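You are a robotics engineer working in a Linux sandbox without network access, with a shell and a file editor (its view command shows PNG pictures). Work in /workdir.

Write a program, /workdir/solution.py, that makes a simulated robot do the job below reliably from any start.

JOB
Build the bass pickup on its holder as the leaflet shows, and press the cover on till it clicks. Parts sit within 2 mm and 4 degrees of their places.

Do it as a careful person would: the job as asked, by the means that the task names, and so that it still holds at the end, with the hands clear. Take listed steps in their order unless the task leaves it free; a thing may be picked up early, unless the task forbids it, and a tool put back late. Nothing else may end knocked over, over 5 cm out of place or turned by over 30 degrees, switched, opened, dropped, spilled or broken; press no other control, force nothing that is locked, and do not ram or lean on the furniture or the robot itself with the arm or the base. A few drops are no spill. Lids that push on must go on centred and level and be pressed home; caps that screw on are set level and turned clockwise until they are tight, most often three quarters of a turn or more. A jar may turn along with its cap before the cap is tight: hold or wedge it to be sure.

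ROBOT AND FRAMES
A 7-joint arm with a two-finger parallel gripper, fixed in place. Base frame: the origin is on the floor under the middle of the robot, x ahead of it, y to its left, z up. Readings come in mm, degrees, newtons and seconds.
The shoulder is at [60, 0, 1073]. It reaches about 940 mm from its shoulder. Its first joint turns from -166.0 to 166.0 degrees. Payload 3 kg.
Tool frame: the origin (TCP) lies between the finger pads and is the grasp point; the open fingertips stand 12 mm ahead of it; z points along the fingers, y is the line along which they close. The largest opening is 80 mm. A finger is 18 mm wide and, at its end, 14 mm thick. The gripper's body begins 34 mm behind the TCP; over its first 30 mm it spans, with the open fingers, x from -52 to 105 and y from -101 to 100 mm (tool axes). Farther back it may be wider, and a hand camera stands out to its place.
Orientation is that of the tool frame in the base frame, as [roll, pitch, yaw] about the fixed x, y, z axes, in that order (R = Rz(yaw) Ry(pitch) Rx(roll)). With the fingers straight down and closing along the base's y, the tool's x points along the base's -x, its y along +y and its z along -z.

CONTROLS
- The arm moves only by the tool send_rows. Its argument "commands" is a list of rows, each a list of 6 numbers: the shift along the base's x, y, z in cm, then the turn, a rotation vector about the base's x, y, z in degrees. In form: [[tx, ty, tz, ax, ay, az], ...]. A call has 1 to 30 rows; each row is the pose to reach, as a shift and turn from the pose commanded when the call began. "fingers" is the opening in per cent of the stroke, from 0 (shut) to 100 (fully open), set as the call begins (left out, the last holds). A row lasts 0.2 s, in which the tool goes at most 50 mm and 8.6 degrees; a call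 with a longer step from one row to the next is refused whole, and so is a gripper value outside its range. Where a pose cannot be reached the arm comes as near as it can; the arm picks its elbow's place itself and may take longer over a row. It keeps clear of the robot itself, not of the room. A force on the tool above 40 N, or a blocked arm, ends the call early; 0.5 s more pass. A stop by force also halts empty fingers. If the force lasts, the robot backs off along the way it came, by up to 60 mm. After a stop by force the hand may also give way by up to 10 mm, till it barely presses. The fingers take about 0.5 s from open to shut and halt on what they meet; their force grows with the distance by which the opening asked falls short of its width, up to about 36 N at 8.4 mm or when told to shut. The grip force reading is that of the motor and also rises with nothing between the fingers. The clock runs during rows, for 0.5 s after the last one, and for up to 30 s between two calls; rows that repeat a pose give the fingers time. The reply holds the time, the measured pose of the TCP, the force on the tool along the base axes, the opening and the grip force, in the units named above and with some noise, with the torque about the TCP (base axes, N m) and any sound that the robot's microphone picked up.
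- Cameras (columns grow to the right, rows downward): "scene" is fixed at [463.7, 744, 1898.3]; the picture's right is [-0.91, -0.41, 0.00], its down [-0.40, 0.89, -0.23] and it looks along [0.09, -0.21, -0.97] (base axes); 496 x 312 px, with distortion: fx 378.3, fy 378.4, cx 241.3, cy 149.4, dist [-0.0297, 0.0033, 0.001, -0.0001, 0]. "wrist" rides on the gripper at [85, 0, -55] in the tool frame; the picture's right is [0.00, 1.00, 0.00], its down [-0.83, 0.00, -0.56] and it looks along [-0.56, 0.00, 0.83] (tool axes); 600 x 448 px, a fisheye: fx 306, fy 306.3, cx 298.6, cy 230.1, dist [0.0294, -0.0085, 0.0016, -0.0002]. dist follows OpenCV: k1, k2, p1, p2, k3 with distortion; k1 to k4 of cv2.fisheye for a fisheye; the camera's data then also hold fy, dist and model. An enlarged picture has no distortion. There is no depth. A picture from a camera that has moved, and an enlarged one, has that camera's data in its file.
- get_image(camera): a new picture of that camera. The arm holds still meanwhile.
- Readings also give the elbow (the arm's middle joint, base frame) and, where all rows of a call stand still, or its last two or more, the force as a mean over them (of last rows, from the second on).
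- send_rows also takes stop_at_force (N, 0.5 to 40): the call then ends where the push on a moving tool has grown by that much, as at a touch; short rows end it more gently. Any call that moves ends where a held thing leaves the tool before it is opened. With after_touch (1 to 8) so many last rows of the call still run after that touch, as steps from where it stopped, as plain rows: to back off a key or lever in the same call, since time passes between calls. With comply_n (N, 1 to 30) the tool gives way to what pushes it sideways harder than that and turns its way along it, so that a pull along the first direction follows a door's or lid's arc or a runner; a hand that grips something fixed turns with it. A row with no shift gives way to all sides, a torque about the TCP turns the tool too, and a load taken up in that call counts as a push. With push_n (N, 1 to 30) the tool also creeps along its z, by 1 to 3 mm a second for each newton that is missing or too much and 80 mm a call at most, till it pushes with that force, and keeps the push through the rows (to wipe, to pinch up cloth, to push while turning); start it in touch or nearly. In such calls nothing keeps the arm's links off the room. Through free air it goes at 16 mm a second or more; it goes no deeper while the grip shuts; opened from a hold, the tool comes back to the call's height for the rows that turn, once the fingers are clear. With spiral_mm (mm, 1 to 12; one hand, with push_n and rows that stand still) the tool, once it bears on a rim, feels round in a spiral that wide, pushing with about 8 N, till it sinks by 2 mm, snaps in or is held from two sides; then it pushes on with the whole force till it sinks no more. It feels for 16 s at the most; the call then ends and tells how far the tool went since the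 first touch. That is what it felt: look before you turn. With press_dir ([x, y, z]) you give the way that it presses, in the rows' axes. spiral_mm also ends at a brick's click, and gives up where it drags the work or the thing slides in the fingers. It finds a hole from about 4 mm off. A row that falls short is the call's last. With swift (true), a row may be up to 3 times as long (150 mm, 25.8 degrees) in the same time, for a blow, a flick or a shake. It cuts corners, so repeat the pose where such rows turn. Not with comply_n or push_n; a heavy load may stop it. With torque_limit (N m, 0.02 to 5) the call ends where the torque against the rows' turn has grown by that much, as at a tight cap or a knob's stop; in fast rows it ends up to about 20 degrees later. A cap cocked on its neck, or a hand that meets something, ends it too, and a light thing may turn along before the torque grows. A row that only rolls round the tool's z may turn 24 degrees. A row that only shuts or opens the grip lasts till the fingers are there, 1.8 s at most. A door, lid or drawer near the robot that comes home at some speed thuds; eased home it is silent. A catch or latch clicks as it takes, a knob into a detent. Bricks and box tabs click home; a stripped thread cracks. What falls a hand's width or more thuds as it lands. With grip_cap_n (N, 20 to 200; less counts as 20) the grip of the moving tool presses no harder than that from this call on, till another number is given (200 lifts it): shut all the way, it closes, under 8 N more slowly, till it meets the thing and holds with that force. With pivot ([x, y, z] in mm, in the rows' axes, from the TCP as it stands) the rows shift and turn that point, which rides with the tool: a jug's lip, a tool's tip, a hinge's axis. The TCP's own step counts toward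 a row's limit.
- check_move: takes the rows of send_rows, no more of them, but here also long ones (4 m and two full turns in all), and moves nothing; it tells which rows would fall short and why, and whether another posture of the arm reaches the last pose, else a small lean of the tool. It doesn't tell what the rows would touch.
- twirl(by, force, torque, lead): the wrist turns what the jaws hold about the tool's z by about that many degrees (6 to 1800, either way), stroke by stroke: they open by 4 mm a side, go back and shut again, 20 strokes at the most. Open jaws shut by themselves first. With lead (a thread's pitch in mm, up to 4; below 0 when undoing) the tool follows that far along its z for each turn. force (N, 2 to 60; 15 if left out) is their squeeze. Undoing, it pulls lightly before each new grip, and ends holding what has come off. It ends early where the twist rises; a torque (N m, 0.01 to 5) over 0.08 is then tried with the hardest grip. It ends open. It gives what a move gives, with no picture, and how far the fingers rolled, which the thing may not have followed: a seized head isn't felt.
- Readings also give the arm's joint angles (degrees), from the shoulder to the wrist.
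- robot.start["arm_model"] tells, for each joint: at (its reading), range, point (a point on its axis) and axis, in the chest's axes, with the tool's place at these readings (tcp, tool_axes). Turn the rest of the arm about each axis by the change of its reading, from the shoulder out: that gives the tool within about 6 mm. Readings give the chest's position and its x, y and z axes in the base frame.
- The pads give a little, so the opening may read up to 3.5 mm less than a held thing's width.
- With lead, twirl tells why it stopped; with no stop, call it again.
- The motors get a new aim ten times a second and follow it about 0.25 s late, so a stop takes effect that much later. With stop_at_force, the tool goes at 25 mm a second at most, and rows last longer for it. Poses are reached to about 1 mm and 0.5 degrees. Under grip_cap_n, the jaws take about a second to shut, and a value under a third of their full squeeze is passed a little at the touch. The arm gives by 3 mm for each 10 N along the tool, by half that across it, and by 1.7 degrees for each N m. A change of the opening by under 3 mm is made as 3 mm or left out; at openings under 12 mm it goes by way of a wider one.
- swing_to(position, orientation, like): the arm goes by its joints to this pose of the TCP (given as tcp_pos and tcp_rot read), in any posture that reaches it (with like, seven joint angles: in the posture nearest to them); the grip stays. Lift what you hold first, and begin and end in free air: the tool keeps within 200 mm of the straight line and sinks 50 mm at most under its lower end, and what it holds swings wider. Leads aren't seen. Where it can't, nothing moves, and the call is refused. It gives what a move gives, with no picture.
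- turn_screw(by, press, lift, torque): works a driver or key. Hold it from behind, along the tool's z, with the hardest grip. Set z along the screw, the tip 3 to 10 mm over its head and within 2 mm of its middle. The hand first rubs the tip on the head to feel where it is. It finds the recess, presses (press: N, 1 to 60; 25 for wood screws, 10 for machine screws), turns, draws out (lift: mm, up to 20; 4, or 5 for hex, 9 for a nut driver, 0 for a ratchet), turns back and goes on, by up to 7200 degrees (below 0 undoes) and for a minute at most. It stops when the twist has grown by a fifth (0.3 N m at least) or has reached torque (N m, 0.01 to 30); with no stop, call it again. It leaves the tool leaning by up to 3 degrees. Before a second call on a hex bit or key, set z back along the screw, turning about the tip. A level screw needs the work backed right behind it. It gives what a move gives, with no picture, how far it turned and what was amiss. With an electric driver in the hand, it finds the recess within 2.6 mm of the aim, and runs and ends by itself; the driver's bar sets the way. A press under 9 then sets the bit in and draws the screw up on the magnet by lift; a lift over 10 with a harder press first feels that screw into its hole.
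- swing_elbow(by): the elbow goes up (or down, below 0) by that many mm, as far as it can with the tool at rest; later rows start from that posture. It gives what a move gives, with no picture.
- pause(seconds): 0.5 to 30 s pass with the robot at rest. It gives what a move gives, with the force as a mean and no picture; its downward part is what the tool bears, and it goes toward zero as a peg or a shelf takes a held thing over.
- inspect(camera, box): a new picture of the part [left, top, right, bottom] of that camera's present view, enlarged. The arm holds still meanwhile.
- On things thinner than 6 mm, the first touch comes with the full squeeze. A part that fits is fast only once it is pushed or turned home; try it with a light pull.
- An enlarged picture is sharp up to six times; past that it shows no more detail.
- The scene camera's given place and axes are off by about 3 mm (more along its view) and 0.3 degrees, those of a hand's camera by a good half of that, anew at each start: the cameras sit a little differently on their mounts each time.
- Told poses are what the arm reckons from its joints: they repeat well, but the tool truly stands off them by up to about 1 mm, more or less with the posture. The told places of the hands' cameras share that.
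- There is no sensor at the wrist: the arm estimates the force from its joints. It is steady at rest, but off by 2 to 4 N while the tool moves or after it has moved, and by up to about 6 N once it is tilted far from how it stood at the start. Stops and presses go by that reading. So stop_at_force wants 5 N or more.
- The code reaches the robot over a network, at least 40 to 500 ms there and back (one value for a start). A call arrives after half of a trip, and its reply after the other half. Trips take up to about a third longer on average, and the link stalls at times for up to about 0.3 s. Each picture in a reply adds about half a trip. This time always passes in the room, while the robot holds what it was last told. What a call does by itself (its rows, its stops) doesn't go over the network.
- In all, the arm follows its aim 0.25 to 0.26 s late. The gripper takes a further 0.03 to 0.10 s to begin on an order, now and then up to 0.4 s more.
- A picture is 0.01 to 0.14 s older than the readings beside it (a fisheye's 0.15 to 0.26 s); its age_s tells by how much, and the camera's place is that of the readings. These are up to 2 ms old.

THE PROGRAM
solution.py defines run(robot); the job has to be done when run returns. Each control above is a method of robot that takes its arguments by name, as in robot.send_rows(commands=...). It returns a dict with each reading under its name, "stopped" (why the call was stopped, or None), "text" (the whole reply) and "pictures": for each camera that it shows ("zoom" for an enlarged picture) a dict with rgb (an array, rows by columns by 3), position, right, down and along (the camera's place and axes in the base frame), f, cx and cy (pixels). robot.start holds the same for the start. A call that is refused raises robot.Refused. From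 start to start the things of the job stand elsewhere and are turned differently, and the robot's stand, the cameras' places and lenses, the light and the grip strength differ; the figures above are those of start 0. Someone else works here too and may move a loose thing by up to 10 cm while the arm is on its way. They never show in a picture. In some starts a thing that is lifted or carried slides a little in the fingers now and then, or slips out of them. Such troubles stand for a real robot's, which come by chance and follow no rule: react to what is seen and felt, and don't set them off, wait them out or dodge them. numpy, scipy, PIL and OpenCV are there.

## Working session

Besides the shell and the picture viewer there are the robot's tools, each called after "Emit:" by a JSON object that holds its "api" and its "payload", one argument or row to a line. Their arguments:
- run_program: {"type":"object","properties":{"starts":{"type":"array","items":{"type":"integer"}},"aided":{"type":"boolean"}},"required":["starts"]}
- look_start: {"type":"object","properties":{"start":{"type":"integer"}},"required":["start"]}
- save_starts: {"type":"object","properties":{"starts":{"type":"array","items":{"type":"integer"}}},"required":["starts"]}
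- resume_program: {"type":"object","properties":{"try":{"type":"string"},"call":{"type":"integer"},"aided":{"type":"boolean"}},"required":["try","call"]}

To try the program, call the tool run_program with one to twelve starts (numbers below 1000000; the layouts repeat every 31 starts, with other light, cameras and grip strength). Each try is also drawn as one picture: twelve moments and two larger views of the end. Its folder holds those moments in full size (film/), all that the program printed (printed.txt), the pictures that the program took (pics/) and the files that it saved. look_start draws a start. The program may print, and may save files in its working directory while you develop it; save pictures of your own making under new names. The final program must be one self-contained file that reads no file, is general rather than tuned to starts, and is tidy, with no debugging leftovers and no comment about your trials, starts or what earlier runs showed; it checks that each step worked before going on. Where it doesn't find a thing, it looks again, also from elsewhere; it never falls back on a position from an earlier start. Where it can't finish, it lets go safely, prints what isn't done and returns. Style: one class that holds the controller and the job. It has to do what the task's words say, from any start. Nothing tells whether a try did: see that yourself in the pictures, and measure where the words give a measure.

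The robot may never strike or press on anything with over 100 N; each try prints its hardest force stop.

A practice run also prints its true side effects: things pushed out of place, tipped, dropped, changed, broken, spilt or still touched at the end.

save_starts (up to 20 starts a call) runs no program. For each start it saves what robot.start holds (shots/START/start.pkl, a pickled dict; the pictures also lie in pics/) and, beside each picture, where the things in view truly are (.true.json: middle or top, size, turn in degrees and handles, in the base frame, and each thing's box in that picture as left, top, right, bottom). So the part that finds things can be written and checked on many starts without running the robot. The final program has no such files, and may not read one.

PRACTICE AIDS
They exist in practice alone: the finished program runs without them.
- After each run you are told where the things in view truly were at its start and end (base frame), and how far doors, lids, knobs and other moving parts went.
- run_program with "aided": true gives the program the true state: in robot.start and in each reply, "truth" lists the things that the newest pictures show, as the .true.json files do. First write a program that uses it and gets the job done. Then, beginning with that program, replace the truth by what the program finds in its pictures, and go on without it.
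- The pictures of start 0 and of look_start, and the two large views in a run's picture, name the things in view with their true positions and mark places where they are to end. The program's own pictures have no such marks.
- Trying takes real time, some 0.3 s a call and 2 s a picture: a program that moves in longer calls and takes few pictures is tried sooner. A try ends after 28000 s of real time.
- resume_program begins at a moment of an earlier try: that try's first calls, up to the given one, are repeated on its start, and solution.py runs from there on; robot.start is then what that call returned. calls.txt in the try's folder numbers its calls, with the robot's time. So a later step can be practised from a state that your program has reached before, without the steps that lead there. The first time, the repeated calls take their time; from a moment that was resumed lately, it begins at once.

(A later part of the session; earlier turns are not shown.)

```bash
cd /workdir; cat tmp/tipper.py tmp/wrap.py tmp/show.py; for d in runs/042_*; do echo == $d; ls $d; cat $d/log.txt | cut -c1-200 | head -70; done
```

```text
# dev hook: tips parts over before the job
import numpy as np
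def make(plan,stop_after=None):
  def hook(G,B,wrap,say,P):
    globals().update({k:v for k,v in G.items() if not k.startswith('__')})
    def tip(s,form,stance):
        kind=KINDS[form.name]; old=kind.grips,G['hangings']
        def hang(form,pick):
            flat,end=grounded(form,stance),-np.sign(pick.grasp[0,3])
            for slant in range(45,80,5):
                T=about(np.array([end*form.size[0],0,BENCH]),LEFT*end*slant)@flat
                if room_for(hand(T@pick.grasp,80),[])>6 and tilt(T@pick.grasp)>110:
                    yield Record(cost=0.5*slant+0.6*max(0,136-tilt(T@pick.grasp)),T=T,rests=flat)
        part=max((p for p in s.loose if p.shape is form),key=lambda p:p.score)
        view,_=s.examine(part)
        if form is PLATE and (tilt(part.T)>3 or part.T[2,3]>903):
            s.take(part,s.plan_moving(part),view); s.put_down(); view,_=s.examine(part)
        kind.grips=[{'baseplate':end_grip(33,40,0.2,2,np.eye(4)),'coil':end_grip(25,30,0.8,13.8,np.eye(4)),'cover':end_grip(30.8,32,6,23,np.eye(4))}[form.name]]
        G['hangings']=hang; sd=G['setting_down']
        s.grasp_cost=lambda part,T: 0 if tilt(T)>45 else next((p.cost for p in s.picks(thing(form,T),s.things(but=part),False) if sd(form,p).cost<100),12)
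        try:
            for k in range(3):
                pick=s.plan_moving(part)
                if not pick: G['print']('cannot tip',form.name); return
                s.take(part,pick,view); s.put_down(); s.fallen.add(form.name)
                if tilt(part.T)>45: break
                views=s.behold(part); s.locate(part,views,True); view=views[-1]
        finally:
            kind.grips,G['hangings']=old; del s.grasp_cost
        s.lift(); return part
    build=B.build
    def new_build(s):
        s.recover(); done=[]
        for form,stance in plan(G,s):
            try: done.append(tip(s,form,stance))
            except InterruptedError as e: G['print']('tip failed',e); s.recover()
        say('TIPPED')
        if stop_after=='look':
            for part in done:
                if part: s.behold(part); say('beheld',part.shape.name,P(part.T))
            s.survey(); s.clicked=True
        s.mishap='tipped'; build(s)
    B.build=new_build
  return hook
# dev wrapper: loads src/*.py, logs calls and views to log.txt / log.pkl
import sys,glob,pickle,time,os,traceback
def load_program():
    G={'__name__':'prog'}
    src=''.join(open(f).read() for f in sorted(glob.glob('/workdir/src/*.py')))
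    open('program.py','w').write(src)
    exec(compile(src,'program.py','exec'),G); return G
def run(robot,hook=None):
    G=load_program(); np=G['np']; G['cv2'].setNumThreads(1); B=G['PickupBuilder']; np.set_printoptions(precision=1,suppress=True,linewidth=200)
    log=[]; views=[]; t0=time.time(); me=[]; out=open('log.txt','w'); depth=[0]; calls=[0]
    def P(T): return f"[{T[0,3]:.1f} {T[1,3]:.1f} {T[2,3]:.1f} h{G['heading'](T[:3,0]):.1f} t{G['tilt'](T):.1f}]"
    def say(*a): print(f"{me[0].reply['time_s']:.0f}" if me else '',*a,flush=True,file=out)
    def loud(*a): say('!!',*a); print(f"{me[0].reply['time_s']:.0f}" if me else '',*[str(x)[:110] for x in a])
    G['print']=loud
    def wrap(name,after=None,before=None):
        if not hasattr(B,name): return
        f=getattr(B,name)
        def g(self,*a,**k):
            me[:]=[self]
            if before: before(self,*a,**k)
            r=f(self,*a,**k)
            if after: after(self,r,*a,**k)
            return r
        setattr(B,name,g)
    last=[None]; ins=robot.inspect
    def inspect(**k):
        r=ins(**k); last[0]=r.get('truth'); return r
    robot.inspect=inspect
    sw=robot.swing_to
    def swing_to(**k):
        try: return sw(**k)
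        except robot.Refused as e:
            say('  REFUSED',np.array(k['position']),np.array(k['orientation']),'like',np.array(k['like']),'from',me[0].joints,str(e)[:260]); raise
    robot.swing_to=swing_to
    NAMES={'baseplate':'pickup baseplate','magnet':'bar magnet','coil':'wound coil','pole piece':'pole piece','cover':'pickup cover'}
    def err(form,T,k,R):
        c=[np.array(t['centre']) for t in views[k]['truth'] or [] if t['name']==NAMES.get(form.name) and 'centre' in t]
        if not c: return ''
        m=G['middle'](form,T); return 'E '+str(R@min((m-x for x in c),key=G['norm']))
    def zoomed(s,v,box):
        v.k=len(views); views.append(dict(truth=last[0],rgb=v.rgb,T=v.T,f=v.f,centre=v.centre,tool=s.tool,opening=s.opening,time=s.reply['time_s']))
    wrap('zoom',zoomed)
    def fitter(name,get):
        f=G[name]
        def g(*a,**k):
            c=time.process_time(); depth[0]+=1; r=f(*a,**k); depth[0]-=1
            if depth[0]: return r
            form,start,vs,covers,extra=get(*a,**k); ks=[v.k for v in vs]
            log.append(dict(name=form.name,kind=name,views=ks,T=r.T,score=r.score,start=start,covers=[(c_.shape.name,c_.T) for c_ in list(covers)+vs[-1].covers[3:]],**extra))
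            d=G['step_between'](start,r.T); R=me[0].tool[:3,:3]; x=G['unit'](np.cross(R[:,1],[0,0,-1])); R=np.array([x,np.cross([0,0,1],x),[0,0,1]])
            say(f' fit#{len(log)-1} {name[4:8]} {form.name[:4]} v{ks} {r.score:.2f} {P(r.T)} d',np.r_[R@d[:3],R@d[3:]],err(form,r.T,ks[-1],R)); return r
        G[name]=g
    fitter('best_fit',lambda form,starts,vs,spread,covers=(),*a,**k:(form,starts[0],vs,covers,{}))
    fitter('fit_resting',lambda part,vs,covers=(),rough=False:(part.shape,part.T,vs,covers,dict(rough=rough,eye=part.eye)))
    fitter('fit_held',lambda part,tool,v:(part.shape,tool@part.in_hand,[v],(),dict(in_hand=part.in_hand,tool=tool)))
    wrap('survey',lambda s,r,*a,**k: (say('survey v%d'%(len(views)-4),' '.join(f"{p.shape.name[:4]}{P(p.T)}{p.score:.2f}" for p in s.loose)),state(s,'survey')))
    wrap('find_fixtures',lambda s,r: say('fixtures',[P(p.T) for p in s.fixtures],s.camera[:3,3]))
    def noted(s,reply,aim=None,touching=False):
        if aim is None: return
        calls[0]+=1
        for l in reply['text'].splitlines():
            if 'leant' in l: loud(l)
        extra=[l for l in reply['text'].splitlines() if any(w in l.lower() for w in ('heard',))]
        if reply['stopped'] or extra: say('  stop' if reply['stopped'] else '  snd',np.array(reply['tcp_pos']),'F',np.array(reply['force']),'w',reply['grip_width'],(reply['stopped'] or '')[11:].split(';')[0][:70],*extra)
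    wrap('note',None,noted)
    wrap('try_swing',lambda s,r,q,T=None,*a,**k: say('  swing',P(s.aim),q.round().astype(int),'off',(s.joints-q).round()[[0,2]],'room',s.arm_room([q,s.joints]).round()))
    wrap('feel',lambda s,r,goal,*a,**k: say('  feel left %.1f'%r,'F',np.array(s.reply['force'])))
    def lined(s,r,goal): say('  lined',G['step_between'](goal,s.tool@s.held.in_hand).round(2).tolist(),'calls',calls[0]-lined.n)
    wrap('line_up',lined,lambda s,g: setattr(lined,'n',calls[0]))
    def pitch(T): return round(np.degrees(np.arctan2(T[2,0],-T[2,2])))
    states=[]
    def state(s,what):
        rec=lambda L:[(p.shape.name,p.T,getattr(p,'eye',None)) for p in L]
        states.append(dict(what=what,time=s.reply['time_s'],joints=s.joints,fixtures=rec(s.fixtures),built=rec(s.built),loose=rec(s.loose)))
    wrap('plan',lambda s,r,part,*a,**k: (state(s,'plan'),say(f'plan st{len(states)-1}',part.shape.name,r and (P(r.tool),'w',r.way.width,'p',pitch(r.tool),round(float(r.cost),1),r.opening))))
    wrap('take',lambda s,r,part,pick,v: say('TOOK',part.shape.name,'w',s.opening))
    wrap('sits',lambda s,r,part,*a: say('SITS',part.shape.name,r) if r else loud('not seated',part.shape.name))
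    wrap('put_down',None,lambda s: loud('put_down',s.held.shape.name))
    wrap('drag',None,lambda s,touch,pull: loud('drag',pull,'p',pitch(touch.tool),'r%.0f'%np.degrees(np.arcsin(touch.tool[2,1])),'room %.0f'%s.arm_room(touch.posture)[0]))
    def sent(s,r,steps,*a,**k):
        room=s.arm_room(s.joints)[0]
        if room<30 or G['norm'](G['step_between'](s.aim,s.tool)[:3])>3: say('   sent',np.array(steps[-1],float)[:3],'err',G['step_between'](s.aim,s.tool)[:3],'q',s.joints.round().astype(int),'room %.0f'%room,'F',np.array(s.reply['force']))
    wrap('send',sent)
    wrap('advance',None,lambda s: say('-- advance',len(s.built)))
    if hook: hook(G,B,wrap,say,P)
    try: G['run'](robot)
    except Exception: traceback.print_exc(file=out); print(traceback.format_exc()[-300:])
    finally:
        pickle.dump(dict(log=log,views=views,states=states,start={k:v for k,v in robot.start.items()}),open('log.pkl','wb'))
        loud(f'built {len(me[0].built)} real {time.time()-t0:.0f}s cpu {time.process_time():.0f}s views {len(views)}')
# show.py run ncols scale fit... (vN = plain view)
from data import *
FORM={f.name:f for f in (PLATE,MAGNET,COIL,POLE,COVER,HOLDER,BOARD,LEAFLET)}
def loadrun(r):
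    d=pickle.load(open(glob.glob(f'/workdir/runs/{r}/log.pkl')[0],'rb'))
    def view(k):
        v=d['views'][k]; V=make_view(v['rgb'],v['T'],v['f'],v['centre'],hand(v['tool'],v['opening'])[:2]); V.tool=v['tool']; V.opening=v['opening']; return V
    return d,view
def label(im,t): cv2.putText(im,t,(5,20),0,.6,(0,0,255),2); return im
if __name__=='__main__':
    d,view=loadrun(sys.argv[1]); sc=float(sys.argv[3]); ims=[]
    for a in sys.argv[4:]:
        if a[0]=='v': ims.append(label(draw(view(int(a[1:])),[],sc),a)); continue
        im=None
        for n,col in zip(a.split('+'),[(255,0,255),(0,255,0),(255,255,0)]):
            f=d['log'][int(n)]; v=view(f['views'][-1])
            im=draw(v,[(FORM[f['name']],f['T'])],sc,im,col,[thing(FORM[n_],T) for n_,T in f['covers']])
        ims.append(label(im,a))
    montage(ims,int(sys.argv[2]))
def restore(d,k):
    st=d['states'][k]
    class R: Refused=RuntimeError; start=d['start']
    B=PickupBuilder(R); mk=lambda L:[thing(FORM[n],T,eye=e,score=1,searches=n in KINDS and KINDS[n].searches) for n,T,e in L]
    B.fixtures,B.built,B.loose,B.joints=mk(st['fixtures']),mk(st['built']),mk(st['loose']),st['joints']; B.tool=B.aim=tool_poses(B.arm,B.joints)[0]; return B
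def nearest(B,q,bodies):
    c=np.einsum("nkij,kj->nki",link_frames(B.arm,q)[:,B.arm.links,:3],B.arm.centres)[0]
    D=np.array([distance(c,b)-B.arm.radii for b in bodies]); i,k=np.unravel_index(D.argmin(),D.shape)
    return f'{bodies[i].shape.name} ball{k} link{B.arm.links[k]} {D.min():.0f} at {c[k].round()}'
== runs/042_start218
calls.txt
film
film.png
log.pkl
log.txt
pics
printed.txt
program.py
solution.py
4   swing [587.7 -203.9 1323.8 h-135.6 t170.6] [  1   1 -20  82  -7  91 -64] off [ 7. -7.] room [50. 50.]
5   swing [669.7 -154.1 1321.8 h-91.0 t164.2] [  -2   10  -10   72  -10   87 -102] off [ 1. -1.] room [50. 50.]
7   swing [741.8 -102.5 1309.5 h-45.0 t160.0] [  -5   19    0   63  -13   83 -140] off [-0.  0.] room [50. 50.]
11 fixtures ['[691.2 32.8 899.9 h135.3 t0.0]', '[578.0 140.6 900.0 h129.6 t0.0]', '[608.4 -90.9 899.9 h137.6 t60.0]'] [ 87.6   1.8 -58.5]
17   swing [732.7 -87.0 1296.3 h-87.7 t164.1] [  0  17  -7  66  -6  83 -99] off [-3.  4.] room [50. 50.]
19   swing [722.6 -73.7 1285.7 h-128.4 t167.7] [  5  16 -13  70   0  83 -58] off [-2.  3.] room [50. 50.]
21   swing [711.9 -62.8 1277.5 h-170.9 t169.7] [ 11  14 -20  73   6  83 -18] off [-1.  1.] room [50. 50.]
22   swing [701.0 -53.9 1271.6 h145.9 t168.9] [ 16  12 -27  77  12  83  23] off [ 0. -0.] room [50. 50.]
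24   swing [690.4 -46.9 1267.5 h104.3 t165.3] [ 21  11 -33  80  19  84  64] off [ 1. -2.] room [50. 50.]
26   swing [680.1 -41.6 1265.1 h60.3 t160.0] [ 26   9 -40  84  25  84 105] off [-3.  3.] room [50. 50.]
31 survey v3 cove[779.7 -92.6 900.0 h146.4 t0.0]0.30 pole[603.0 47.3 900.0 h0.0 t0.0]0.40 pole[619.3 25.5 900.0 h0.0 t0.0]0.38 pole[679.3 -13.2 900.0 h-0.0 t0.0]0.37 pole[593.3 -7.7 900.0 h-0.0 t0.0]0
31 plan st1 cover ('[779.7 -92.6 921.0 h146.4 t180.0]', 'w', 30.8, 'p', 0, 1.3, 40.8)
39   swing [753.3 -50.5 1134.4 h102.9 t171.7] [ 16  25 -28  79  19  75  63] off [ 2. -2.] room [50. 50.]
41   swing [794.1 -70.9 976.0 h146.4 t180.0] [  8  41 -20  74  14  67  21] off [ 2. -2.] room [47. 48.]
43   swing [765.3 -114.2 976.0 h146.4 t180.0] [  6  36 -20  82  13  64  17] off [ 2. -3.] room [50. 50.]
44  fit#0 rest cove v[7, 8] 0.47 [778.8 -93.5 900.2 h146.4 t0.0] d [ 0.2  1.3  0.2 -0.   0.   0. ] E [ 0.4 -0.3 -0.1]
44 plan st2 cover ('[778.8 -93.5 921.2 h146.4 t180.0]', 'w', 30.8, 'p', 0, 0.9, 40.8)
73   swing [752.5 -76.1 959.6 h146.4 t170.0] [  7  40 -20  77  17  75  18] off [ 1. -1.] room [50. 50.]
77   feel left -0.2 F [0.5 1.2 1.4]
78  fit#1 rest cove v[8, 9] 0.54 [779.2 -93.7 899.7 h146.4 t0.1] d [-0.4 -0.1 -0.6  0.   0.1 -0. ] E [-0.  -0.4 -0.6]
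81   feel left 0.2 F [0.8 1.1 1.8]
84 TOOK cover w 30.1
84 !! put_down cover
88   swing [736.8 -103.8 960.6 h-170.5 t171.7] [  0  35 -10  83   3  70 -20] off [ 1. -1.] room [50. 50.]
89   swing [727.4 -116.1 959.3 h-124.8 t170.0] [ -8  31   0  90 -10  64 -58] off [0. 0.] room [50. 50.]
90  fit#2 held cove v[10] 0.48 [746.1 -89.8 939.5 h-124.9 t0.6] d [-0.6 -0.   0.1  0.  -0.4  0.4] E [-1.1 -0.7 -0.8]
94   feel left 0.6 F [0.9 0.3 2.8]
99   swing [732.5 -24.5 996.8 h-100.0 t160.0] [  3  28   0  90 -21  68 -68] off [-0.  0.] room [50. 50.]
102   swing [783.7 -33.6 996.8 h-100.0 t160.0] [  2  39   0  73 -20  74 -71] off [-0.  0.] room [41. 40.]
103  fit#3 rest cove v[11, 12] 0.62 [745.4 -90.8 899.5 h-124.8 t0.0] d [ 0.7  0.1 -0.5 -0.  -0.   0.1] E [-0.3  0.4 -0.8]
134   swing [707.1 -93.1 1067.1 h-115.3 t148.9] [ 19  34 -27  74 -11  91 -68] off [ 1. -1.] room [50. 50.]
136   swing [764.8 -62.8 960.2 h-124.8 t137.0] [ 26  70 -55  44  12 101 -66] off [-0.  1.] room [35. 35.]
140   feel left 0.1 F [ 0.8 -0.1 -0.7]
141  fit#4 rest cove v[12, 13] 0.77 [745.3 -90.9 899.2 h-124.9 t0.1] d [ 0.1 -0.  -0.3  0.  -0.1 -0.1] E [-0.3  0.2 -1.1]
144   feel left -0.2 F [ 0.7  0.5 -0.4]
147    sent [ 0.  0. 47.] err [ 0.1  0.  -0.3] q [ 24  69 -53  42  10 103 -65] room 30 F [0.8 1.1 0.4]
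147 TOOK cover w 30.3
147 !! put_down cover
150   swing [755.3 -80.4 976.4 h179.2 t132.0] [ 27  71 -59  44  11 104 -24] off [-0. -1.] room [40. 38.]
151   swing [746.1 -95.2 984.7 h145.3 t127.0] [ 29  74 -65  46  12 105  18] off [-0. -2.] room [50. 50.]
151   stop [ 740.4 -103.1  993.6] F [ 1.6  1.6 -0.3] w 0.0 ing left the tool
153 !! tip failed the part slipped out of the fingers
158   swing [633.6 -197.3 1089.4 h90.3 t153.2] [ 12  34 -40  73  10 104  62] off [ 1. -1.] room [50. 50.]
159   swing [629.7 -163.2 1152.1 h78.4 t157.5] [-15  17  -9  83  18  97  76] off [ 1. -1.] room [50. 50.]
161   swing [610.0 -78.7 1265.0 h71.2 t154.3] [-41   0  23  93  26  90  90] off [ 6. -6.] room [50. 50.]
163   swing [601.9 37.3 1265.1 h60.2 t160.0] [-67 -18  55 103  34  82 104] off [-2.  1.] room [50. 50.]
168 survey v14 cove[713.6 -84.5 923.4 h-0.9 t179.9]0.35 pole[602.8 47.4 900.0 h-0.0 t0.0]0.37 pole[593.1 -7.6 900.0 h-0.0 t0.0]0.36 pole[619.2 25.6 900.0 h0.0 t0.0]0.33 pole[679.3 -13.2 900.0 h0.0 t0.
168 plan st4 coil ('[761.8 93.7 915.1 h76.3 t160.0]', 'w', 25, 'p', 20, 1.0, 35)
179   swing [704.0 13.4 1216.3 h67.8 t147.0] [-33   9  28  93  29  70  99] off [0. 0.] room [50. 50.]
< truncated lines 222-223 >
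...  swing [736.5 99.9 970.2 h76.3 t160.0] [ 5 27  0 99 25 51 93] off [-0.  0.] room [50. 50.]
184  fit#5 rest coil v[18, 19] 0.59 [761.5 94.2 899.9 h76.3 t0.0] d [-1.   0.4 -0.1 -0.1 -0.   0. ] E [ 0.1  0.5 -0.3]
184 plan st5 coil ('[761.2 92.9 915.0 h76.3 t160.0]', 'w', 25, 'p', 20, 0.5, 35)
210   swing [746.5 127.6 951.9 h127.8 t170.7] [ 8 35  0 85 10 63 56] off [-1.  1.] room [50. 50.]
212   swing [754.6 135.7 938.9 h174.3 t168.2] [12 43  0 72 -5 76 19] off [-0.  1.] room [40. 39.]
214   swing [763.4 131.8 938.6 h-144.8 t153.3] [ 16  52   0  58 -20  88 -18] off [-1.  2.] room [36. 33.]
215   swing [769.1 125.5 955.5 h-103.7 t137.0] [ 20  60   0  45 -35 100 -55] off [-0.  0.] room [42. 42.]
219   feel left 0.0 F [ 0.3  0.5 -0.1]
220  fit#6 rest coil v[19, 20] 0.55 [761.6 94.1 900.3 h-103.8 t0.0] d [ 0.1  0.1  0.4 -0.   0.  -0.2] E [ 0.  -0.4  0. ]
223   feel left -0.2 F [0.5 0.2 0.6]
226 TOOK coil w 24.5
226 !! put_down coil
229   swing [800.0 62.2 990.1 h-150.0 t131.1] [ 16  51   0  59 -46  88 -16] off [ 0. -0.] room [37. 38.]
230   swing [813.1 13.8 1003.8 h-168.7 t125.2] [ 13  43   0  74 -58  75  24] off [ 1. -1.] room [42. 44.]
232   swing [806.1 -17.6 1005.7 h179.7 t121.5] [  9  35   0  88 -69  62  65] off [-0.  0.] room [50. 50.]
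233  fit#7 held coil v[21] 0.74 [807.5 -43.5 980.5 h-125.0 t89.8] d [-0.2 -0.2  0.   0.1 -0.  -0. ] E [ 0.2 -0.3  0.5]
237   feel left -0.0 F [ 1.1  1.7 -1.4]
241 plan st6 baseplate ('[663.0 167.5 933.0 h175.9 t170.0]', 'w', 16.9, 'p', 10, 1.5, 26.9)
243   swing [735.2 69.0 979.5 h169.2 t150.4] [ 13  30   0  92 -33  65  42] off [ 0. -0.] room [50. 50.]
244   swing [664.8 193.5 988.0 h175.9 t170.0] [17 25  0 95  4 70 19] off [ 0. -0.] room [50. 50.]
== runs/042_start220
calls.txt
film
film.png
log.pkl
log.txt
pics
printed.txt
program.py
solution.py
4   swing [407.8 468.0 1309.0 h135.0 t160.0] [46  6  0 78 20 95 93] off [ 2. -3.] room [50. 50.]
8 fixtures ['[464.7 463.4 900.0 h-0.1 t0.0]', '[325.8 467.9 900.0 h-173.9 t0.0]', '[452.8 308.6 899.9 h-179.5 t60.0]'] [ 85.1  -0.2 -55.1]
15   swing [463.5 444.0 1275.4 h119.7 t160.2] [ 73   8 -35  83  24  90  98] off [-2.  3.] room [50. 50.]
17   swing [510.6 404.3 1269.1 h104.9 t160.0] [ 98   9 -68  87  28  84 104] off [-1.  1.] room [50. 50.]
23 survey v3 cove[722.4 367.5 900.0 h171.8 t0.1]0.36 pole[413.4 329.6 900.0 h0.0 t0.0]0.37 pole[472.3 344.5 900.0 h-0.0 t0.0]0.37 pole[558.3 439.3 900.0 h0.0 t0.0]0.37 pole[616.3 404.2 900.0 h-0.0 t0.
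23 plan st1 cover ('[721.8 367.6 922.4 h-8.2 t170.0]', 'w', 30.8, 'p', 10, 1.8, 40.8)
31   swing [622.7 394.9 1166.8 h95.1 t160.9] [ 74  25 -54  85  38  74 101] off [ 1. -1.] room [50. 50.]
33   swing [737.6 302.7 1000.8 h80.0 t160.0] [ 50  40 -40  83  48  63  97] off [-0.  0.] room [18. 18.]
36   swing [686.4 311.7 1000.8 h80.0 t160.0] [ 57  31 -40  96  45  56  98] off [ 1. -1.] room [21. 22.]
37  fit#0 rest cove v[7, 8] 0.59 [722.9 366.3 899.2 h171.6 t0.0] d [-1.1 -0.6 -0.8 -0.  -0.  -0.1] E [ 0.3  0.2 -1.1]
37 plan st2 cover ('[722.2 366.4 921.6 h-8.4 t170.0]', 'w', 30.8, 'p', 10, 1.7, 40.8)
64   swing [701.6 311.7 1050.2 h114.6 t162.1] [ 58  32 -44  90  42  62  68] off [-0.  1.] room [34. 34.]
66   swing [711.6 308.4 1099.6 h146.0 t164.6] [ 59  32 -48  83  38  67  40] off [-0.  1.] room [47. 48.]
68   swing [724.4 316.8 1063.5 h-175.2 t166.6] [ 62  39 -52  82  41  65  -1] off [-0.  0.] room [48. 48.]
70   swing [734.9 325.4 1031.5 h-133.6 t167.5] [ 64  45 -56  81  45  63 -42] off [-0.  1.] room [44. 44.]
72   swing [743.3 335.2 1003.6 h-92.3 t166.6] [ 67  52 -60  79  48  61 -83] off [-0.  1.] room [37. 38.]
74   swing [749.6 347.0 979.8 h-52.0 t163.9] [  70   59  -64   78   52   59 -124] off [-0.  1.] room [30. 30.]
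75   swing [753.5 361.8 959.5 h-8.4 t160.0] [  72   66  -68   77   55   57 -165] off [-0.  0.] room [33. 32.]
79    sent [  0.   0. -22.] err [0.5 0.3 0.5] q [  71   67  -65   77   55   53 -165] room 27 F [ 2.9 -2.3  3.6]
79   feel left 0.5 F [ 2.9 -2.3  3.6]
80  fit#1 rest cove v[8, 9] 0.60 [722.9 366.3 899.2 h-8.3 t0.0] d [-0.  -0.  -0.1 -0.   0.   0. ] E [-0.2  0.3 -1.1]
84    sent [ 0.  -0.  -2.1] err [ 0.2  0.5 -0.1] q [  71   67  -64   77   56   53 -165] room 26 F [ 1.9 -1.9  4.6]
84   feel left -0.1 F [ 1.9 -1.9  4.6]
85    sent [0. 0. 0.] err [ 0.2  0.4 -0.1] q [  71   67  -64   77   56   53 -165] room 26 F [ 1.8 -1.9  4.7]
86    sent [0. 0. 8.] err [0.2 0.1 0.1] q [  71   66  -65   77   55   54 -165] room 27 F [ 1.7 -1.3  1.1]
87 TOOK cover w 30.0
87 !! put_down cover
90   swing [717.3 365.3 962.7 h-43.3 t164.7] [  73   64  -68   73   45   69 -125] off [ 0. -1.] room [36. 38.]
92   swing [680.8 357.6 960.3 h-80.1 t160.0] [ 74  64 -68  71  38  81 -86] off [ 1. -3.] room [39. 43.]
93  fit#2 held cove v[10] 0.52 [675.3 388.4 940.7 h-80.0 t0.2] d [-0.3  0.2  0.3 -0.1 -0.1 -0. ] E [-0.4  0.3 -0.6]
97   feel left 0.3 F [ 2.2 -2.   2.5]
103   swing [622.1 428.0 1000.8 h-60.0 t160.0] [ 86  57 -68  78  32  75 -98] off [-0.  0.] room [50. 50.]
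106   swing [667.2 454.0 1000.8 h-60.0 t160.0] [ 73  66 -68  56  38  84 -96] off [-0.  1.] room [34. 33.]
107  fit#3 rest cove v[11, 12] 0.58 [674.9 388.6 899.5 h-80.1 t0.0] d [-0.7 -0.3 -0.5  0.   0.  -0. ] E [-0.6  0.2 -0.8]
139   swing [669.1 421.4 960.2 h-80.1 t152.0] [ 67  73 -68  47  35  94 -76] off [-0.  1.] room [6. 6.]
140    sent [  0.   0. -16.] err [0.2 0.1 0.6] q [ 68  73 -67  48  35  92 -75] room 7 F [ 2.2 -2.4  0.2]
142    sent [  0.   0. -22.] err [-0.3  0.5 -0. ] q [ 68  74 -66  50  35  90 -74] room 7 F [ 2.6 -2.4  4. ]
142   feel left -0.0 F [ 2.6 -2.4  4. ]
144  fit#4 rest cove v[12, 13] 0.72 [674.7 388.4 898.9 h-80.1 t0.0] d [ 0.1 -0.2 -0.6 -0.  -0.  -0. ] E [-0.5 -0.2 -1.4]
147    sent [-0.1 -0.1 -2.6] err [0.  0.2 0.5] q [ 68  74 -66  50  35  90 -74] room 6 F [ 1.8 -2.5  3.5]
147   feel left 0.5 F [ 1.8 -2.5  3.5]
148    sent [0. 0. 0.] err [0.  0.2 0.5] q [ 68  74 -66  50  35  90 -74] room 6 F [ 1.9 -2.5  3.4]
150    sent [0. 0. 8.] err [-0.1  0.1  0.2] q [ 68  74 -66  50  35  90 -75] room 7 F [ 1.6 -2.   0.5]
151    sent [ 0.  0. 47.] err [ 0.3  0.2 -0.1] q [ 66  71 -66  45  32  95 -75] room 3 F [ 1.7 -3.7  0.9]
151 TOOK cover w 30.0
151 !! put_down cover
153   swing [700.7 577.8 1006.0 h-69.0 t150.2] [ 72  67 -62  57  70  54 -90] off [-0.  2.] room [28. 26.]
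155   swing [738.8 540.4 1076.7 h-76.3 t113.6] [  77   64  -58   68  107   14 -105] off [-0.  0.] room [50. 50.]
155   REFUSED [ 668.8  373.7 1013.9] [-123.8   46.3 -122.9] like [  84.1   61.7  -58.    78.9  151.1  -25.6 -125.6] from [  77.3   63.5  -58.1   68.3  106.4   14.  -104.7] it found no way there; nothi
155   swing [738.8 540.4 1076.7 h-76.3 t113.6] [  83   60  -55   80  144  -26 -120] off [-6. -3.] room [50. 50.]
155 !! tip failed the arm cannot take the planned posture
156 plan st3 coil ('[621.7 493.2 915.1 h-22.0 t160.0]', 'w', 25, 'p', 20, 1.1, 35)
156   snd [ 738.8  540.5 1077. ] F [ 1.7 -3.   0.9] w 80.0  heard: thud
161   swing [710.4 545.5 1043.0 h-64.3 t132.1] [  77   56  -52   76   74   26 -109] off [-1.  1.] room [50. 50.]
163   swing [661.7 522.8 997.1 h-46.8 t152.5] [  76   48  -46   83   41   38 -114] off [-1.  1.] room [50. 50.]
165   swing [612.0 469.1 970.1 h-22.0 t160.0] [  76   40  -40   90    8   49 -118] off [-1.  1.] room [50. 50.]
168   swing [631.5 517.3 970.1 h-22.0 t160.0] [  73   50  -40   73   13   57 -118] off [-1.  2.] room [48. 46.]
169  fit#5 rest coil v[14, 15] 0.62 [621.9 491.8 899.9 h157.9 t0.2] d [-0.6 -1.3 -0.1  0.  -0.2 -0.2] E [-0.4  0.7 -0.3]
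169 plan st4 coil ('[620.6 492.3 915.0 h-22.1 t159.8]', 'w', 25, 'p', 20, 0.7, 35)
195   swing [591.9 504.0 955.5 h-22.1 t143.8] [ 81  42 -40  92 -13  43 -97] off [ 1. -1.] room [50. 50.]
199   feel left 0.7 F [ 0.1 -2.8  1.8]
200  fit#6 rest coil v[15, 16] 0.62 [621.9 491.7 899.8 h-22.1 t0.1] d [-0.  -0.  -0.1 -0.   0.1  0. ] E [-0.4  0.6 -0.4]
203   feel left 0.2 F [ 0.8 -2.5  1.2]
206 TOOK coil w 24.6
206 !! put_down coil
209   swing [610.8 475.3 973.3 h-71.1 t138.9] [ 80  42 -40  89 -19  51 -56] off [-0.  0.] room [50. 50.]
211   swing [629.4 445.1 980.4 h-113.0 t132.9] [ 78  44 -40  86 -25  57 -14] off [ 0. -1.] room [50. 50.]
213   swing [647.0 414.4 992.3 h-143.8 t126.1] [ 76  45 -40  84 -30  64  28] off [ 0. -1.] room [50. 50.]
215   swing [662.7 383.9 1008.9 h-171.8 t118.8] [ 74  47 -40  81 -35  71  69] off [ 1. -1.] room [50. 50.]
216  fit#7 held coil v[17] 0.66 [668.7 359.0 983.1 h-115.6 t92.9] d [-1.8 -0.   0.5 -0.3  2.6  0.1] E [ 0.3 -0.2 -0.2]
== runs/042_start227
calls.txt
film
film.png
log.pkl
log.txt
pics
printed.txt
program.py
solution.py
4   swing [520.7 247.1 1310.4 h150.3 t169.9] [23 -4  1 88 10 96 55] off [-5.  5.] room [50. 50.]
5   swing [525.3 336.9 1308.8 h120.0 t160.0] [28  5  0 79 20 96 91] off [-8.  9.] room [50. 50.]
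9 fixtures ['[488.4 313.6 900.1 h90.1 t0.0]', '[489.2 163.1 900.1 h-90.0 t0.0]', '[642.7 304.5 900.1 h-89.4 t60.0]'] [ 81.6  -1.2 -51.2]
15   swing [545.9 329.6 1274.0 h165.1 t160.0] [ 28  20   0  60  15 114  48] off [-1.  1.] room [50. 50.]
20 survey v3 cove[403.8 342.1 900.0 h71.8 t0.0]0.34 pole[580.5 368.9 900.0 h0.0 t0.0]0.38 pole[569.5 338.9 900.0 h0.0 t0.0]0.37 pole[606.6 333.8 900.0 h0.0 t0.0]0.37 pole[491.7 482.6 900.0 h-0.0 t0.0]
20 plan st1 cover ('[404.0 342.7 922.4 h-108.2 t170.0]', 'w', 30.8, 'p', 10, 1.0, 40.8)
29   swing [494.2 371.7 1124.2 h-155.7 t167.3] [38 10  0 96  5 86 14] off [-6.  6.] room [50. 50.]
31   swing [379.3 350.9 977.4 h-108.2 t170.0] [ 49  -1   0 132  -5  58 -20] off [-7.  7.] room [50. 50.]
33   swing [428.7 334.6 977.3 h-108.2 t170.0] [ 44   3   0 128  -6  58 -25] off [-5.  5.] room [50. 50.]
34  fit#0 rest cove v[7, 8] 0.46 [402.3 343.1 900.5 h72.1 t0.1] d [-0.4 -1.7  0.5  0.  -0.1  0.3] E [-0.2  0.2  0.2]
34 plan st2 cover ('[402.5 343.7 922.9 h-107.9 t169.9]', 'w', 30.8, 'p', 10, 0.5, 40.8)
63   swing [412.5 374.9 961.2 h-107.9 t151.9] [ 50  17   0 111 -10  79 -17] off [-2.  2.] room [50. 50.]
66   feel left -0.6 F [ 1.2 -0.1  0.9]
68  fit#1 rest cove v[8, 9] 0.63 [402.4 343.6 899.7 h-107.9 t0.1] d [-0.5 -0.  -0.8 -0.   0.2 -0.1] E [-0.7  0.2 -0.6]
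70   feel left 0.3 F [ 2.1 -2.   1.6]
73 TOOK cover w 30.2
73 !! put_down cover
76   swing [396.2 359.3 977.2 h-139.5 t140.1] [ 56  13   2 116 -28  82  22] off [ 0. -0.] room [50. 50.]
78   swing [387.6 358.2 991.4 h-152.1 t126.4] [ 63  11   1 122 -45  84  61] off [-1.  1.] room [50. 50.]
79   swing [376.5 374.8 1013.9 h-152.9 t112.6] [ 71   8   0 128 -62  85 100] off [-3.  4.] room [50. 50.]
80  fit#2 held cove v[10] 0.51 [389.4 349.6 986.8 h-109.5 t90.1] d [ 0.1 -0.1 -0.4 -0.2  0.1 -0. ] E [-0.2 -0.7  0.8]
84   feel left 0.1 F [ 0.  -1.   3.2]
88 plan st3 coil ('[477.5 572.6 915.1 h-93.3 t159.9]', 'w', 25, 'p', 20, 1.1, 35)
91   swing [402.6 437.8 996.5 h-150.0 t127.7] [ 64  21   3 106 -44  87  58] off [ 0. -0.] room [50. 50.]
93   swing [427.4 506.0 979.8 h-131.2 t144.0] [ 61  33   1  85 -27  88  16] off [-1.  1.] room [50. 50.]
95   swing [451.5 574.2 970.1 h-93.3 t159.9] [ 58  45   0  63  -9  89 -27] off [-1.  1.] room [50. 50.]
97   swing [503.5 571.1 970.1 h-93.3 t159.9] [ 55  55   0  47 -10  95 -31] off [-0.  0.] room [50. 50.]
98  fit#3 rest coil v[11, 12] 0.61 [475.9 573.2 900.4 h86.8 t0.1] d [-1.8 -1.6  0.3  0.   0.1  0.1] E [-0.2 -0.1  0.1]
98 plan st4 coil ('[476.0 574.5 915.4 h-93.2 t160.1]', 'w', 25, 'p', 20, 0.6, 35)
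128   swing [449.1 630.1 962.8 h-137.4 t162.8] [54 44  0 69 18 72  6] off [-1.  2.] room [50. 50.]
130   swing [446.4 632.7 975.0 h166.6 t143.5] [53 33  0 91 46 48 43] off [-3.  4.] room [50. 50.]
131   swing [474.1 541.0 955.9 h86.8 t136.9] [ 52  22   0 113  74  24  80] off [-2.  2.] room [50. 50.]
135   feel left 0.3 F [0.9 2.2 4.1]
136  fit#4 rest coil v[12, 13] 0.54 [475.8 573.3 899.1 h87.0 t2.0] d [ 0.1  0.1 -1.3 -1.9  0.5  0.2] E [ 0.3  0.4 -1.2]
139   feel left 1.7 F [ 2.3 -0.6  5.6]
142 TOOK coil w 24.6
142 !! put_down coil
144   swing [452.3 534.3 978.0 h125.9 t151.2] [ 52  17   1 118  34  23  82] off [-0.  0.] room [50. 50.]
146   swing [432.1 523.1 983.7 h153.7 t158.7] [ 54  14   1 121  -3  23  83] off [-1.  1.] room [50. 50.]
148   swing [415.5 509.3 989.1 h-175.7 t150.7] [ 55  10   1 125 -40  24  83] off [-0.  0.] room [50. 50.]
149   swing [402.2 496.1 996.4 h-132.4 t135.7] [ 56   7   0 129 -77  25  83] off [ 2. -2.] room [50. 50.]
151   swing [388.8 486.3 1005.7 h-85.4 t121.5] [  57    3    0  133 -114   26   83] off [ 2. -2.] room [50. 50.]
152  fit#5 held coil v[14] 0.67 [414.5 489.9 981.5 h-29.8 t90.4] d [ 1.1  0.2  0.2  0.7  0.2 -0.1] E [-1.  -0.4  0.5]
155   feel left -0.4 F [0.  3.2 3.3]
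159 plan st5 baseplate ('[592.9 239.6 916.0 h-167.7 t170.0]', 'w', 16.9, 'p', 10, 2.4, 21.9)
162   swing [526.3 408.1 1016.5 h-122.7 t130.2] [ 47   9  -1 124 -75  38  60] off [ 4. -4.] room [50. 50.]
163   swing [584.3 306.5 991.4 h-153.9 t151.9] [ 37  13   0 116 -36  51  36] off [-1.  1.] room [50. 50.]
165   swing [587.4 265.0 971.0 h-167.7 t170.0] [ 26  18   0 107   3  64  12] off [-3.  3.] room [50. 50.]
168   swing [598.4 214.2 970.9 h-167.7 t170.0] [ 21  17   0 110   2  63   8] off [-2.  2.] room [50. 50.]
169  fit#6 rest base v[15, 16] 0.62 [571.7 236.6 899.8 h12.6 t0.2] d [-0.6 -1.6 -0.2  0.1  0.2  0.3] E [-0.8 -0.4 -0.1]
169 plan st6 baseplate ('[593.1 241.4 915.8 h-167.4 t170.2]', 'w', 16.9, 'p', 10, 1.3, 26.9)
191   swing [610.7 245.3 952.2 h-167.4 t179.8] [ 24  17   0 114   0  48  12] off [-2.  2.] room [50. 50.]
194   feel left -0.2 F [-0.3  1.9 -0.2]
195  fit#7 rest base v[16, 17] 0.54 [571.6 236.6 899.9 h-167.4 t0.2] d [ 0.1  0.   0.1  0.  -0.   0.1] E [-0.7 -0.4 -0. ]
198   feel left 0.5 F [0.4 1.  2.4]
201 TOOK baseplate w 31.9
201 !! put_down baseplate
204   swing [589.9 294.9 963.5 h-123.1 t179.9] [ 27  17   2 113  -1  50 -27] off [-1.  1.] room [50. 50.]
205   swing [564.3 343.3 959.8 h-78.7 t179.9] [ 33  18   1 112  -1  50 -67] off [-0.  0.] room [50. 50.]
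207   swing [534.4 389.5 956.0 h-34.4 t180.0] [  39   18    1  111    0   50 -106] off [-2.  3.] room [50. 50.]
209   swing [500.1 433.0 952.2 h10.0 t180.0] [  45   19    0  111    0   50 -145] off [-3.  3.] room [50. 50.]
210  fit#8 held base v[18] 0.48 [540.2 439.8 939.2 h9.6 t0.2] d [ 1.  -0.3 -0.  -0.1 -0.  -0.2] E [-0.7  1.   0.3]
214   feel left 0.9 F [1.5 1.8 2.4]
219   swing [493.2 394.1 1002.1 h20.0 t160.0] [  43    4    0  130  -16   28 -144] off [-1.  1.] room [50. 50.]
221   swing [475.4 443.0 1002.1 h20.0 t160.0] [  48    8    0  125  -18   31 -138] off [-3.  3.] room [50. 50.]
222  fit#9 rest base v[19, 20] 0.60 [539.7 440.2 900.4 h10.1 t1.7] d [ 0.3  0.2  0.4 -1.7  0.1  0.1] E [0.2 1.5 0.5]
242   swing [493.3 436.4 980.2 h15.0 t151.5] [  44   11    2  125  -41   27 -114] off [-2.  2.] room [50. 50.]
243   swing [500.2 433.6 955.4 h11.4 t143.8] [ 45  14   0 125 -64  23 -90] off [-0.  0.] room [50. 50.]
246   feel left -0.2 F [0.4 2.2 2.3]
247  fit#10 rest base v[20, 21] 0.60 [539.9 440.0 900.1 h10.1 t0.1] d [ 0.2 -0.2 -0.3  1.8  0.2  0. ] E [0.1 1.  0.2]
```

```bash
cd /workdir; for d in runs/042_*; do echo == $d; grep -n -E "!!|TOOK|TIPPED|beheld|survey|fit#|snd|stop" $d/log.txt | cut -c1-420 | tail -22; tail -12 $d/printed.txt | cut -c1-200; done
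```

```text
== runs/042_start218
47:168 survey v14 cove[713.6 -84.5 923.4 h-0.9 t179.9]0.35 pole[602.8 47.4 900.0 h-0.0 t0.0]0.37 pole[593.1 -7.6 900.0 h-0.0 t0.0]0.36 pole[619.2 25.6 900.0 h0.0 t0.0]0.33 pole[679.3 -13.2 900.0 h0.0 t0.0]0.29 coil[762.1 95.1 900.0 h76.3 t0.1]0.32 magn[717.5 122.0 900.0 h46.9 t0.0]0.39 base[641.1 169.1 917.0 h175.9 t0.0]0.26
52:184  fit#5 rest coil v[18, 19] 0.59 [761.5 94.2 899.9 h76.3 t0.0] d [-1.   0.4 -0.1 -0.1 -0.   0. ] E [ 0.1  0.5 -0.3]
59:220  fit#6 rest coil v[19, 20] 0.55 [761.6 94.1 900.3 h-103.8 t0.0] d [ 0.1  0.1  0.4 -0.   0.  -0.2] E [ 0.  -0.4  0. ]
61:226 TOOK coil w 24.5
62:226 !! put_down coil
66:233  fit#7 held coil v[21] 0.74 [807.5 -43.5 980.5 h-125.0 t89.8] d [-0.2 -0.2  0.   0.1 -0.  -0. ] E [ 0.2 -0.3  0.5]
72:248  fit#8 rest base v[22, 23] 0.54 [640.9 168.5 916.5 h175.8 t0.1] d [ 0.2  0.6 -0.5 -0.  -0.  -0.1] E [-0.9 -0.6 -0.4]
76:273  fit#9 rest base v[23, 24] 0.51 [640.5 168.5 916.8 h-4.1 t0.1] d [ 0.4  0.1  0.3  0.  -0.1  0.1] E [-0.5 -0.5 -0.1]
78:279 TOOK baseplate w 1.8
79:279 !! put_down baseplate
83:286  fit#10 held base v[25] 0.50 [804.3 -150.2 938.0 h-145.2 t0.7] d [-0.5  0.1 -2.  -0.2  0.8 -0.5] E [-0.6  0.3 -0.9]
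88:299  fit#11 rest base v[26, 27] 0.58 [805.2 -149.2 899.4 h-145.5 t0.0] d [ 0.5 -0.1 -0.6  0.  -0.  -0.7] E [ 0.  -0.2 -0.5]
92:323  fit#12 rest base v[27, 28] 0.57 [805.2 -149.1 899.4 h34.4 t0.1] d [ 0.1  0.   0.   0.1  0.1 -0.1] E [ 0.1 -0.2 -0.5]
94:327   stop [ 774.1 -170.4  920.9] F [ 0.6  1.8 -0.6] w 1.8 row 2: the held thing left the tool
95:328 !! tip failed the arm was stopped: stopped in row 2: the held thing left the tool; the commanded pose is now the measured one
96:330 TIPPED
99:337 beheld coil [821.3 -23.1 912.5 h-124.9 t90.0]
102:345 survey v31 cove[713.4 -85.0 923.4 h-0.8 t180.0]0.35 pole[619.0 24.7 900.0 h0.0 t0.0]0.33 pole[679.1 -13.8 900.0 h-0.0 t0.0]0.33 pole[593.0 -8.4 900.0 h0.0 t0.0]0.32 pole[602.7 46.6 900.0 h0.0 t0.0]0.30 coil[797.3 -29.3 912.5 h55.8 t90.0]0.27 magn[717.2 121.2 900.0 h47.2 t0.0]0.37 base[805.0 -148.7 900.0 h31.8 t0.0]0.22
103:345 !! The pickup is built, and its cover has clicked home.
104:345 !! put_down baseplate
106:357  fit#13 held base v[35] 0.07 [885.7 -46.7 980.8 h115.3 t45.2] d [ 0.   0.1  0.3 -0.1  0.1 -0. ] E [  65.  -116.9   78.5]
108:366 !! built 0 real 620s cpu 168s views 36
84 put_down cover
147 put_down cover
153 tip failed the part slipped out of the fingers
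226 put_down coil
279 put_down baseplate
328 tip failed the arm was stopped: stopped in row 2: the held thing left the tool; the commanded pose is now the measured on
345 The pickup is built, and its cover has clicked home.
345 put_down baseplate
366 built 0 real 620s cpu 168s views 36
== runs/042_start220
53:156   snd [ 738.8  540.5 1077. ] F [ 1.7 -3.   0.9] w 80.0  heard: thud
58:169  fit#5 rest coil v[14, 15] 0.62 [621.9 491.8 899.9 h157.9 t0.2] d [-0.6 -1.3 -0.1  0.  -0.2 -0.2] E [-0.4  0.7 -0.3]
62:200  fit#6 rest coil v[15, 16] 0.62 [621.9 491.7 899.8 h-22.1 t0.1] d [-0.  -0.  -0.1 -0.   0.1  0. ] E [-0.4  0.6 -0.4]
64:206 TOOK coil w 24.6
65:206 !! put_down coil
70:216  fit#7 held coil v[17] 0.66 [668.7 359.0 983.1 h-115.6 t92.9] d [-1.8 -0.   0.5 -0.3  2.6  0.1] E [ 0.3 -0.2 -0.2]
76:234  fit#8 rest base v[18, 19] 0.58 [310.9 561.1 911.4 h23.9 t12.9] d [ 3.2 -1.5 -5.7 12.1 -4.6  0.3] E [ 0.2 -0.   0.3]
80:259  fit#9 rest base v[19, 20] 0.56 [311.0 561.3 911.1 h-156.2 t12.8] d [-0.1 -0.1 -0.3  0.1  0.5 -0. ] E [ 0.2 -0.2 -0. ]
82:266 TOOK baseplate w 1.9
83:266 !! put_down baseplate
86:272  fit#10 held base v[21] 0.54 [592.0 512.9 939.2 h120.2 t0.2] d [-0.  -0.  -0.1 -0.  -0.   0.1] E [-0.1  0.1 -0.7]
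91:286  fit#11 rest base v[22, 23] 0.61 [592.0 513.8 899.8 h120.1 t0.1] d [ 0.3 -0.7 -0.2  0.1 -0.1  0.2] E [-0.2  0.  -0.1]
97:313  fit#12 rest base v[23, 24] 0.59 [591.8 513.9 900.1 h120.2 t0.0] d [ 0.2  0.2  0.3 -0.1  0.1  0. ] E [0.1 0.2 0.2]
102:320 TOOK baseplate w 31.9
103:320 !! put_down baseplate
107:327  fit#13 held base v[25] 0.50 [607.9 463.0 1000.4 h-72.1 t109.7] d [-2.8  0.2  1.3  0.3  4.9  1.6] E [ 0.5  0.  -0.3]
109:336 TIPPED
116:350 beheld coil [681.3 384.8 912.5 h-120.1 t90.0]
119:357 beheld baseplate [596.9 514.2 912.5 h-80.1 t138.0]
122:367 survey v30 cove[747.6 433.5 923.4 h59.1 t179.9]0.32 pole[557.2 438.4 900.0 h0.0 t0.0]0.34 pole[412.4 328.8 900.0 h0.0 t0.0]0.34 pole[471.3 343.7 900.0 h0.0 t0.0]0.32 pole[615.0 403.5 900.0 h0.0 t0.0]0.30 coil[511.3 319.9 912.5 h0.0 t90.0]0.23 magn[490.9 537.2 900.0 h4.6 t0.0]0.43 base[555.2 494.2 912.5 h107.8 t138.0]0.27
123:367 !! The pickup is built, and its cover has clicked home.
124:378 !! built 0 real 630s cpu 158s views 34
87 put_down cover
151 put_down cover
155 tip failed the arm cannot take the planned posture
206 put_down coil
266 put_down baseplate
320 put_down baseplate
367 The pickup is built, and its cover has clicked home.
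378 built 0 real 630s cpu 158s views 34
== runs/042_start227
34:136  fit#4 rest coil v[12, 13] 0.54 [475.8 573.3 899.1 h87.0 t2.0] d [ 0.1  0.1 -1.3 -1.9  0.5  0.2] E [ 0.3  0.4 -1.2]
36:142 TOOK coil w 24.6
37:142 !! put_down coil
43:152  fit#5 held coil v[14] 0.67 [414.5 489.9 981.5 h-29.8 t90.4] d [ 1.1  0.2  0.2  0.7  0.2 -0.1] E [-1.  -0.4  0.5]
50:169  fit#6 rest base v[15, 16] 0.62 [571.7 236.6 899.8 h12.6 t0.2] d [-0.6 -1.6 -0.2  0.1  0.2  0.3] E [-0.8 -0.4 -0.1]
54:195  fit#7 rest base v[16, 17] 0.54 [571.6 236.6 899.9 h-167.4 t0.2] d [ 0.1  0.   0.1  0.  -0.   0.1] E [-0.7 -0.4 -0. ]
56:201 TOOK baseplate w 31.9
57:201 !! put_down baseplate
62:210  fit#8 held base v[18] 0.48 [540.2 439.8 939.2 h9.6 t0.2] d [ 1.  -0.3 -0.  -0.1 -0.  -0.2] E [-0.7  1.   0.3]
66:222  fit#9 rest base v[19, 20] 0.60 [539.7 440.2 900.4 h10.1 t1.7] d [ 0.3  0.2  0.4 -1.7  0.1  0.1] E [0.2 1.5 0.5]
70:247  fit#10 rest base v[20, 21] 0.60 [539.9 440.0 900.1 h10.1 t0.1] d [ 0.2 -0.2 -0.3  1.8  0.2  0. ] E [0.1 1.  0.2]
72:253 TOOK baseplate w 31.9
73:253 !! put_down baseplate
74:253   stop [527.  418.  982.1] F [-0.4  1.5  1. ] w 0.0 ing left the tool
75:257 !! tip failed the part slipped out of the fingers
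78:266 survey v22 cove[374.3 376.1 915.4 h70.7 t90.0]0.25 pole[568.6 340.5 900.0 h0.0 t0.0]0.34 pole[579.5 370.6 900.0 h0.0 t0.0]0.33 pole[605.6 335.6 900.0 h0.0 t0.0]0.33 pole[490.3 484.6 900.0 h-0.0 t0.0]0.28 coil[479.0 75.6 912.5 h0.0 t90.0]0.08 magn[415.9 173.8 917.0 h50.9 t0.0]0.33 base[571.5 414.4 912.5 h171.9 t137.9]0.23
79:266 TIPPED
82:281 beheld cover [400.5 380.0 915.4 h-110.0 t90.0]
85:286 beheld coil [392.9 501.9 912.5 h-30.0 t90.0]
87:293 survey v30 cove[387.9 373.4 923.4 h70.8 t180.0]0.25 pole[490.4 485.1 900.0 h0.0 t0.0]0.36 pole[579.5 371.3 900.0 h0.0 t0.0]0.34 pole[568.5 341.3 900.0 h0.0 t0.0]0.32 pole[605.5 336.4 900.0 h0.0 t0.0]0.31 coil[405.4 477.0 912.5 h152.2 t89.9]0.29 magn[417.2 177.9 917.0 h50.4 t0.0]0.23 base[572.2 421.2 900.0 h171.6 t0.0]0.23
88:293 !! The pickup is built, and its cover has clicked home.
89:304 !! built 0 real 529s cpu 142s views 34
73 put_down cover
142 put_down coil
201 put_down baseplate
253 put_down baseplate
257 tip failed the part slipped out of the fingers
293 The pickup is built, and its cover has clicked home.
304 built 0 real 529s cpu 142s views 34
```

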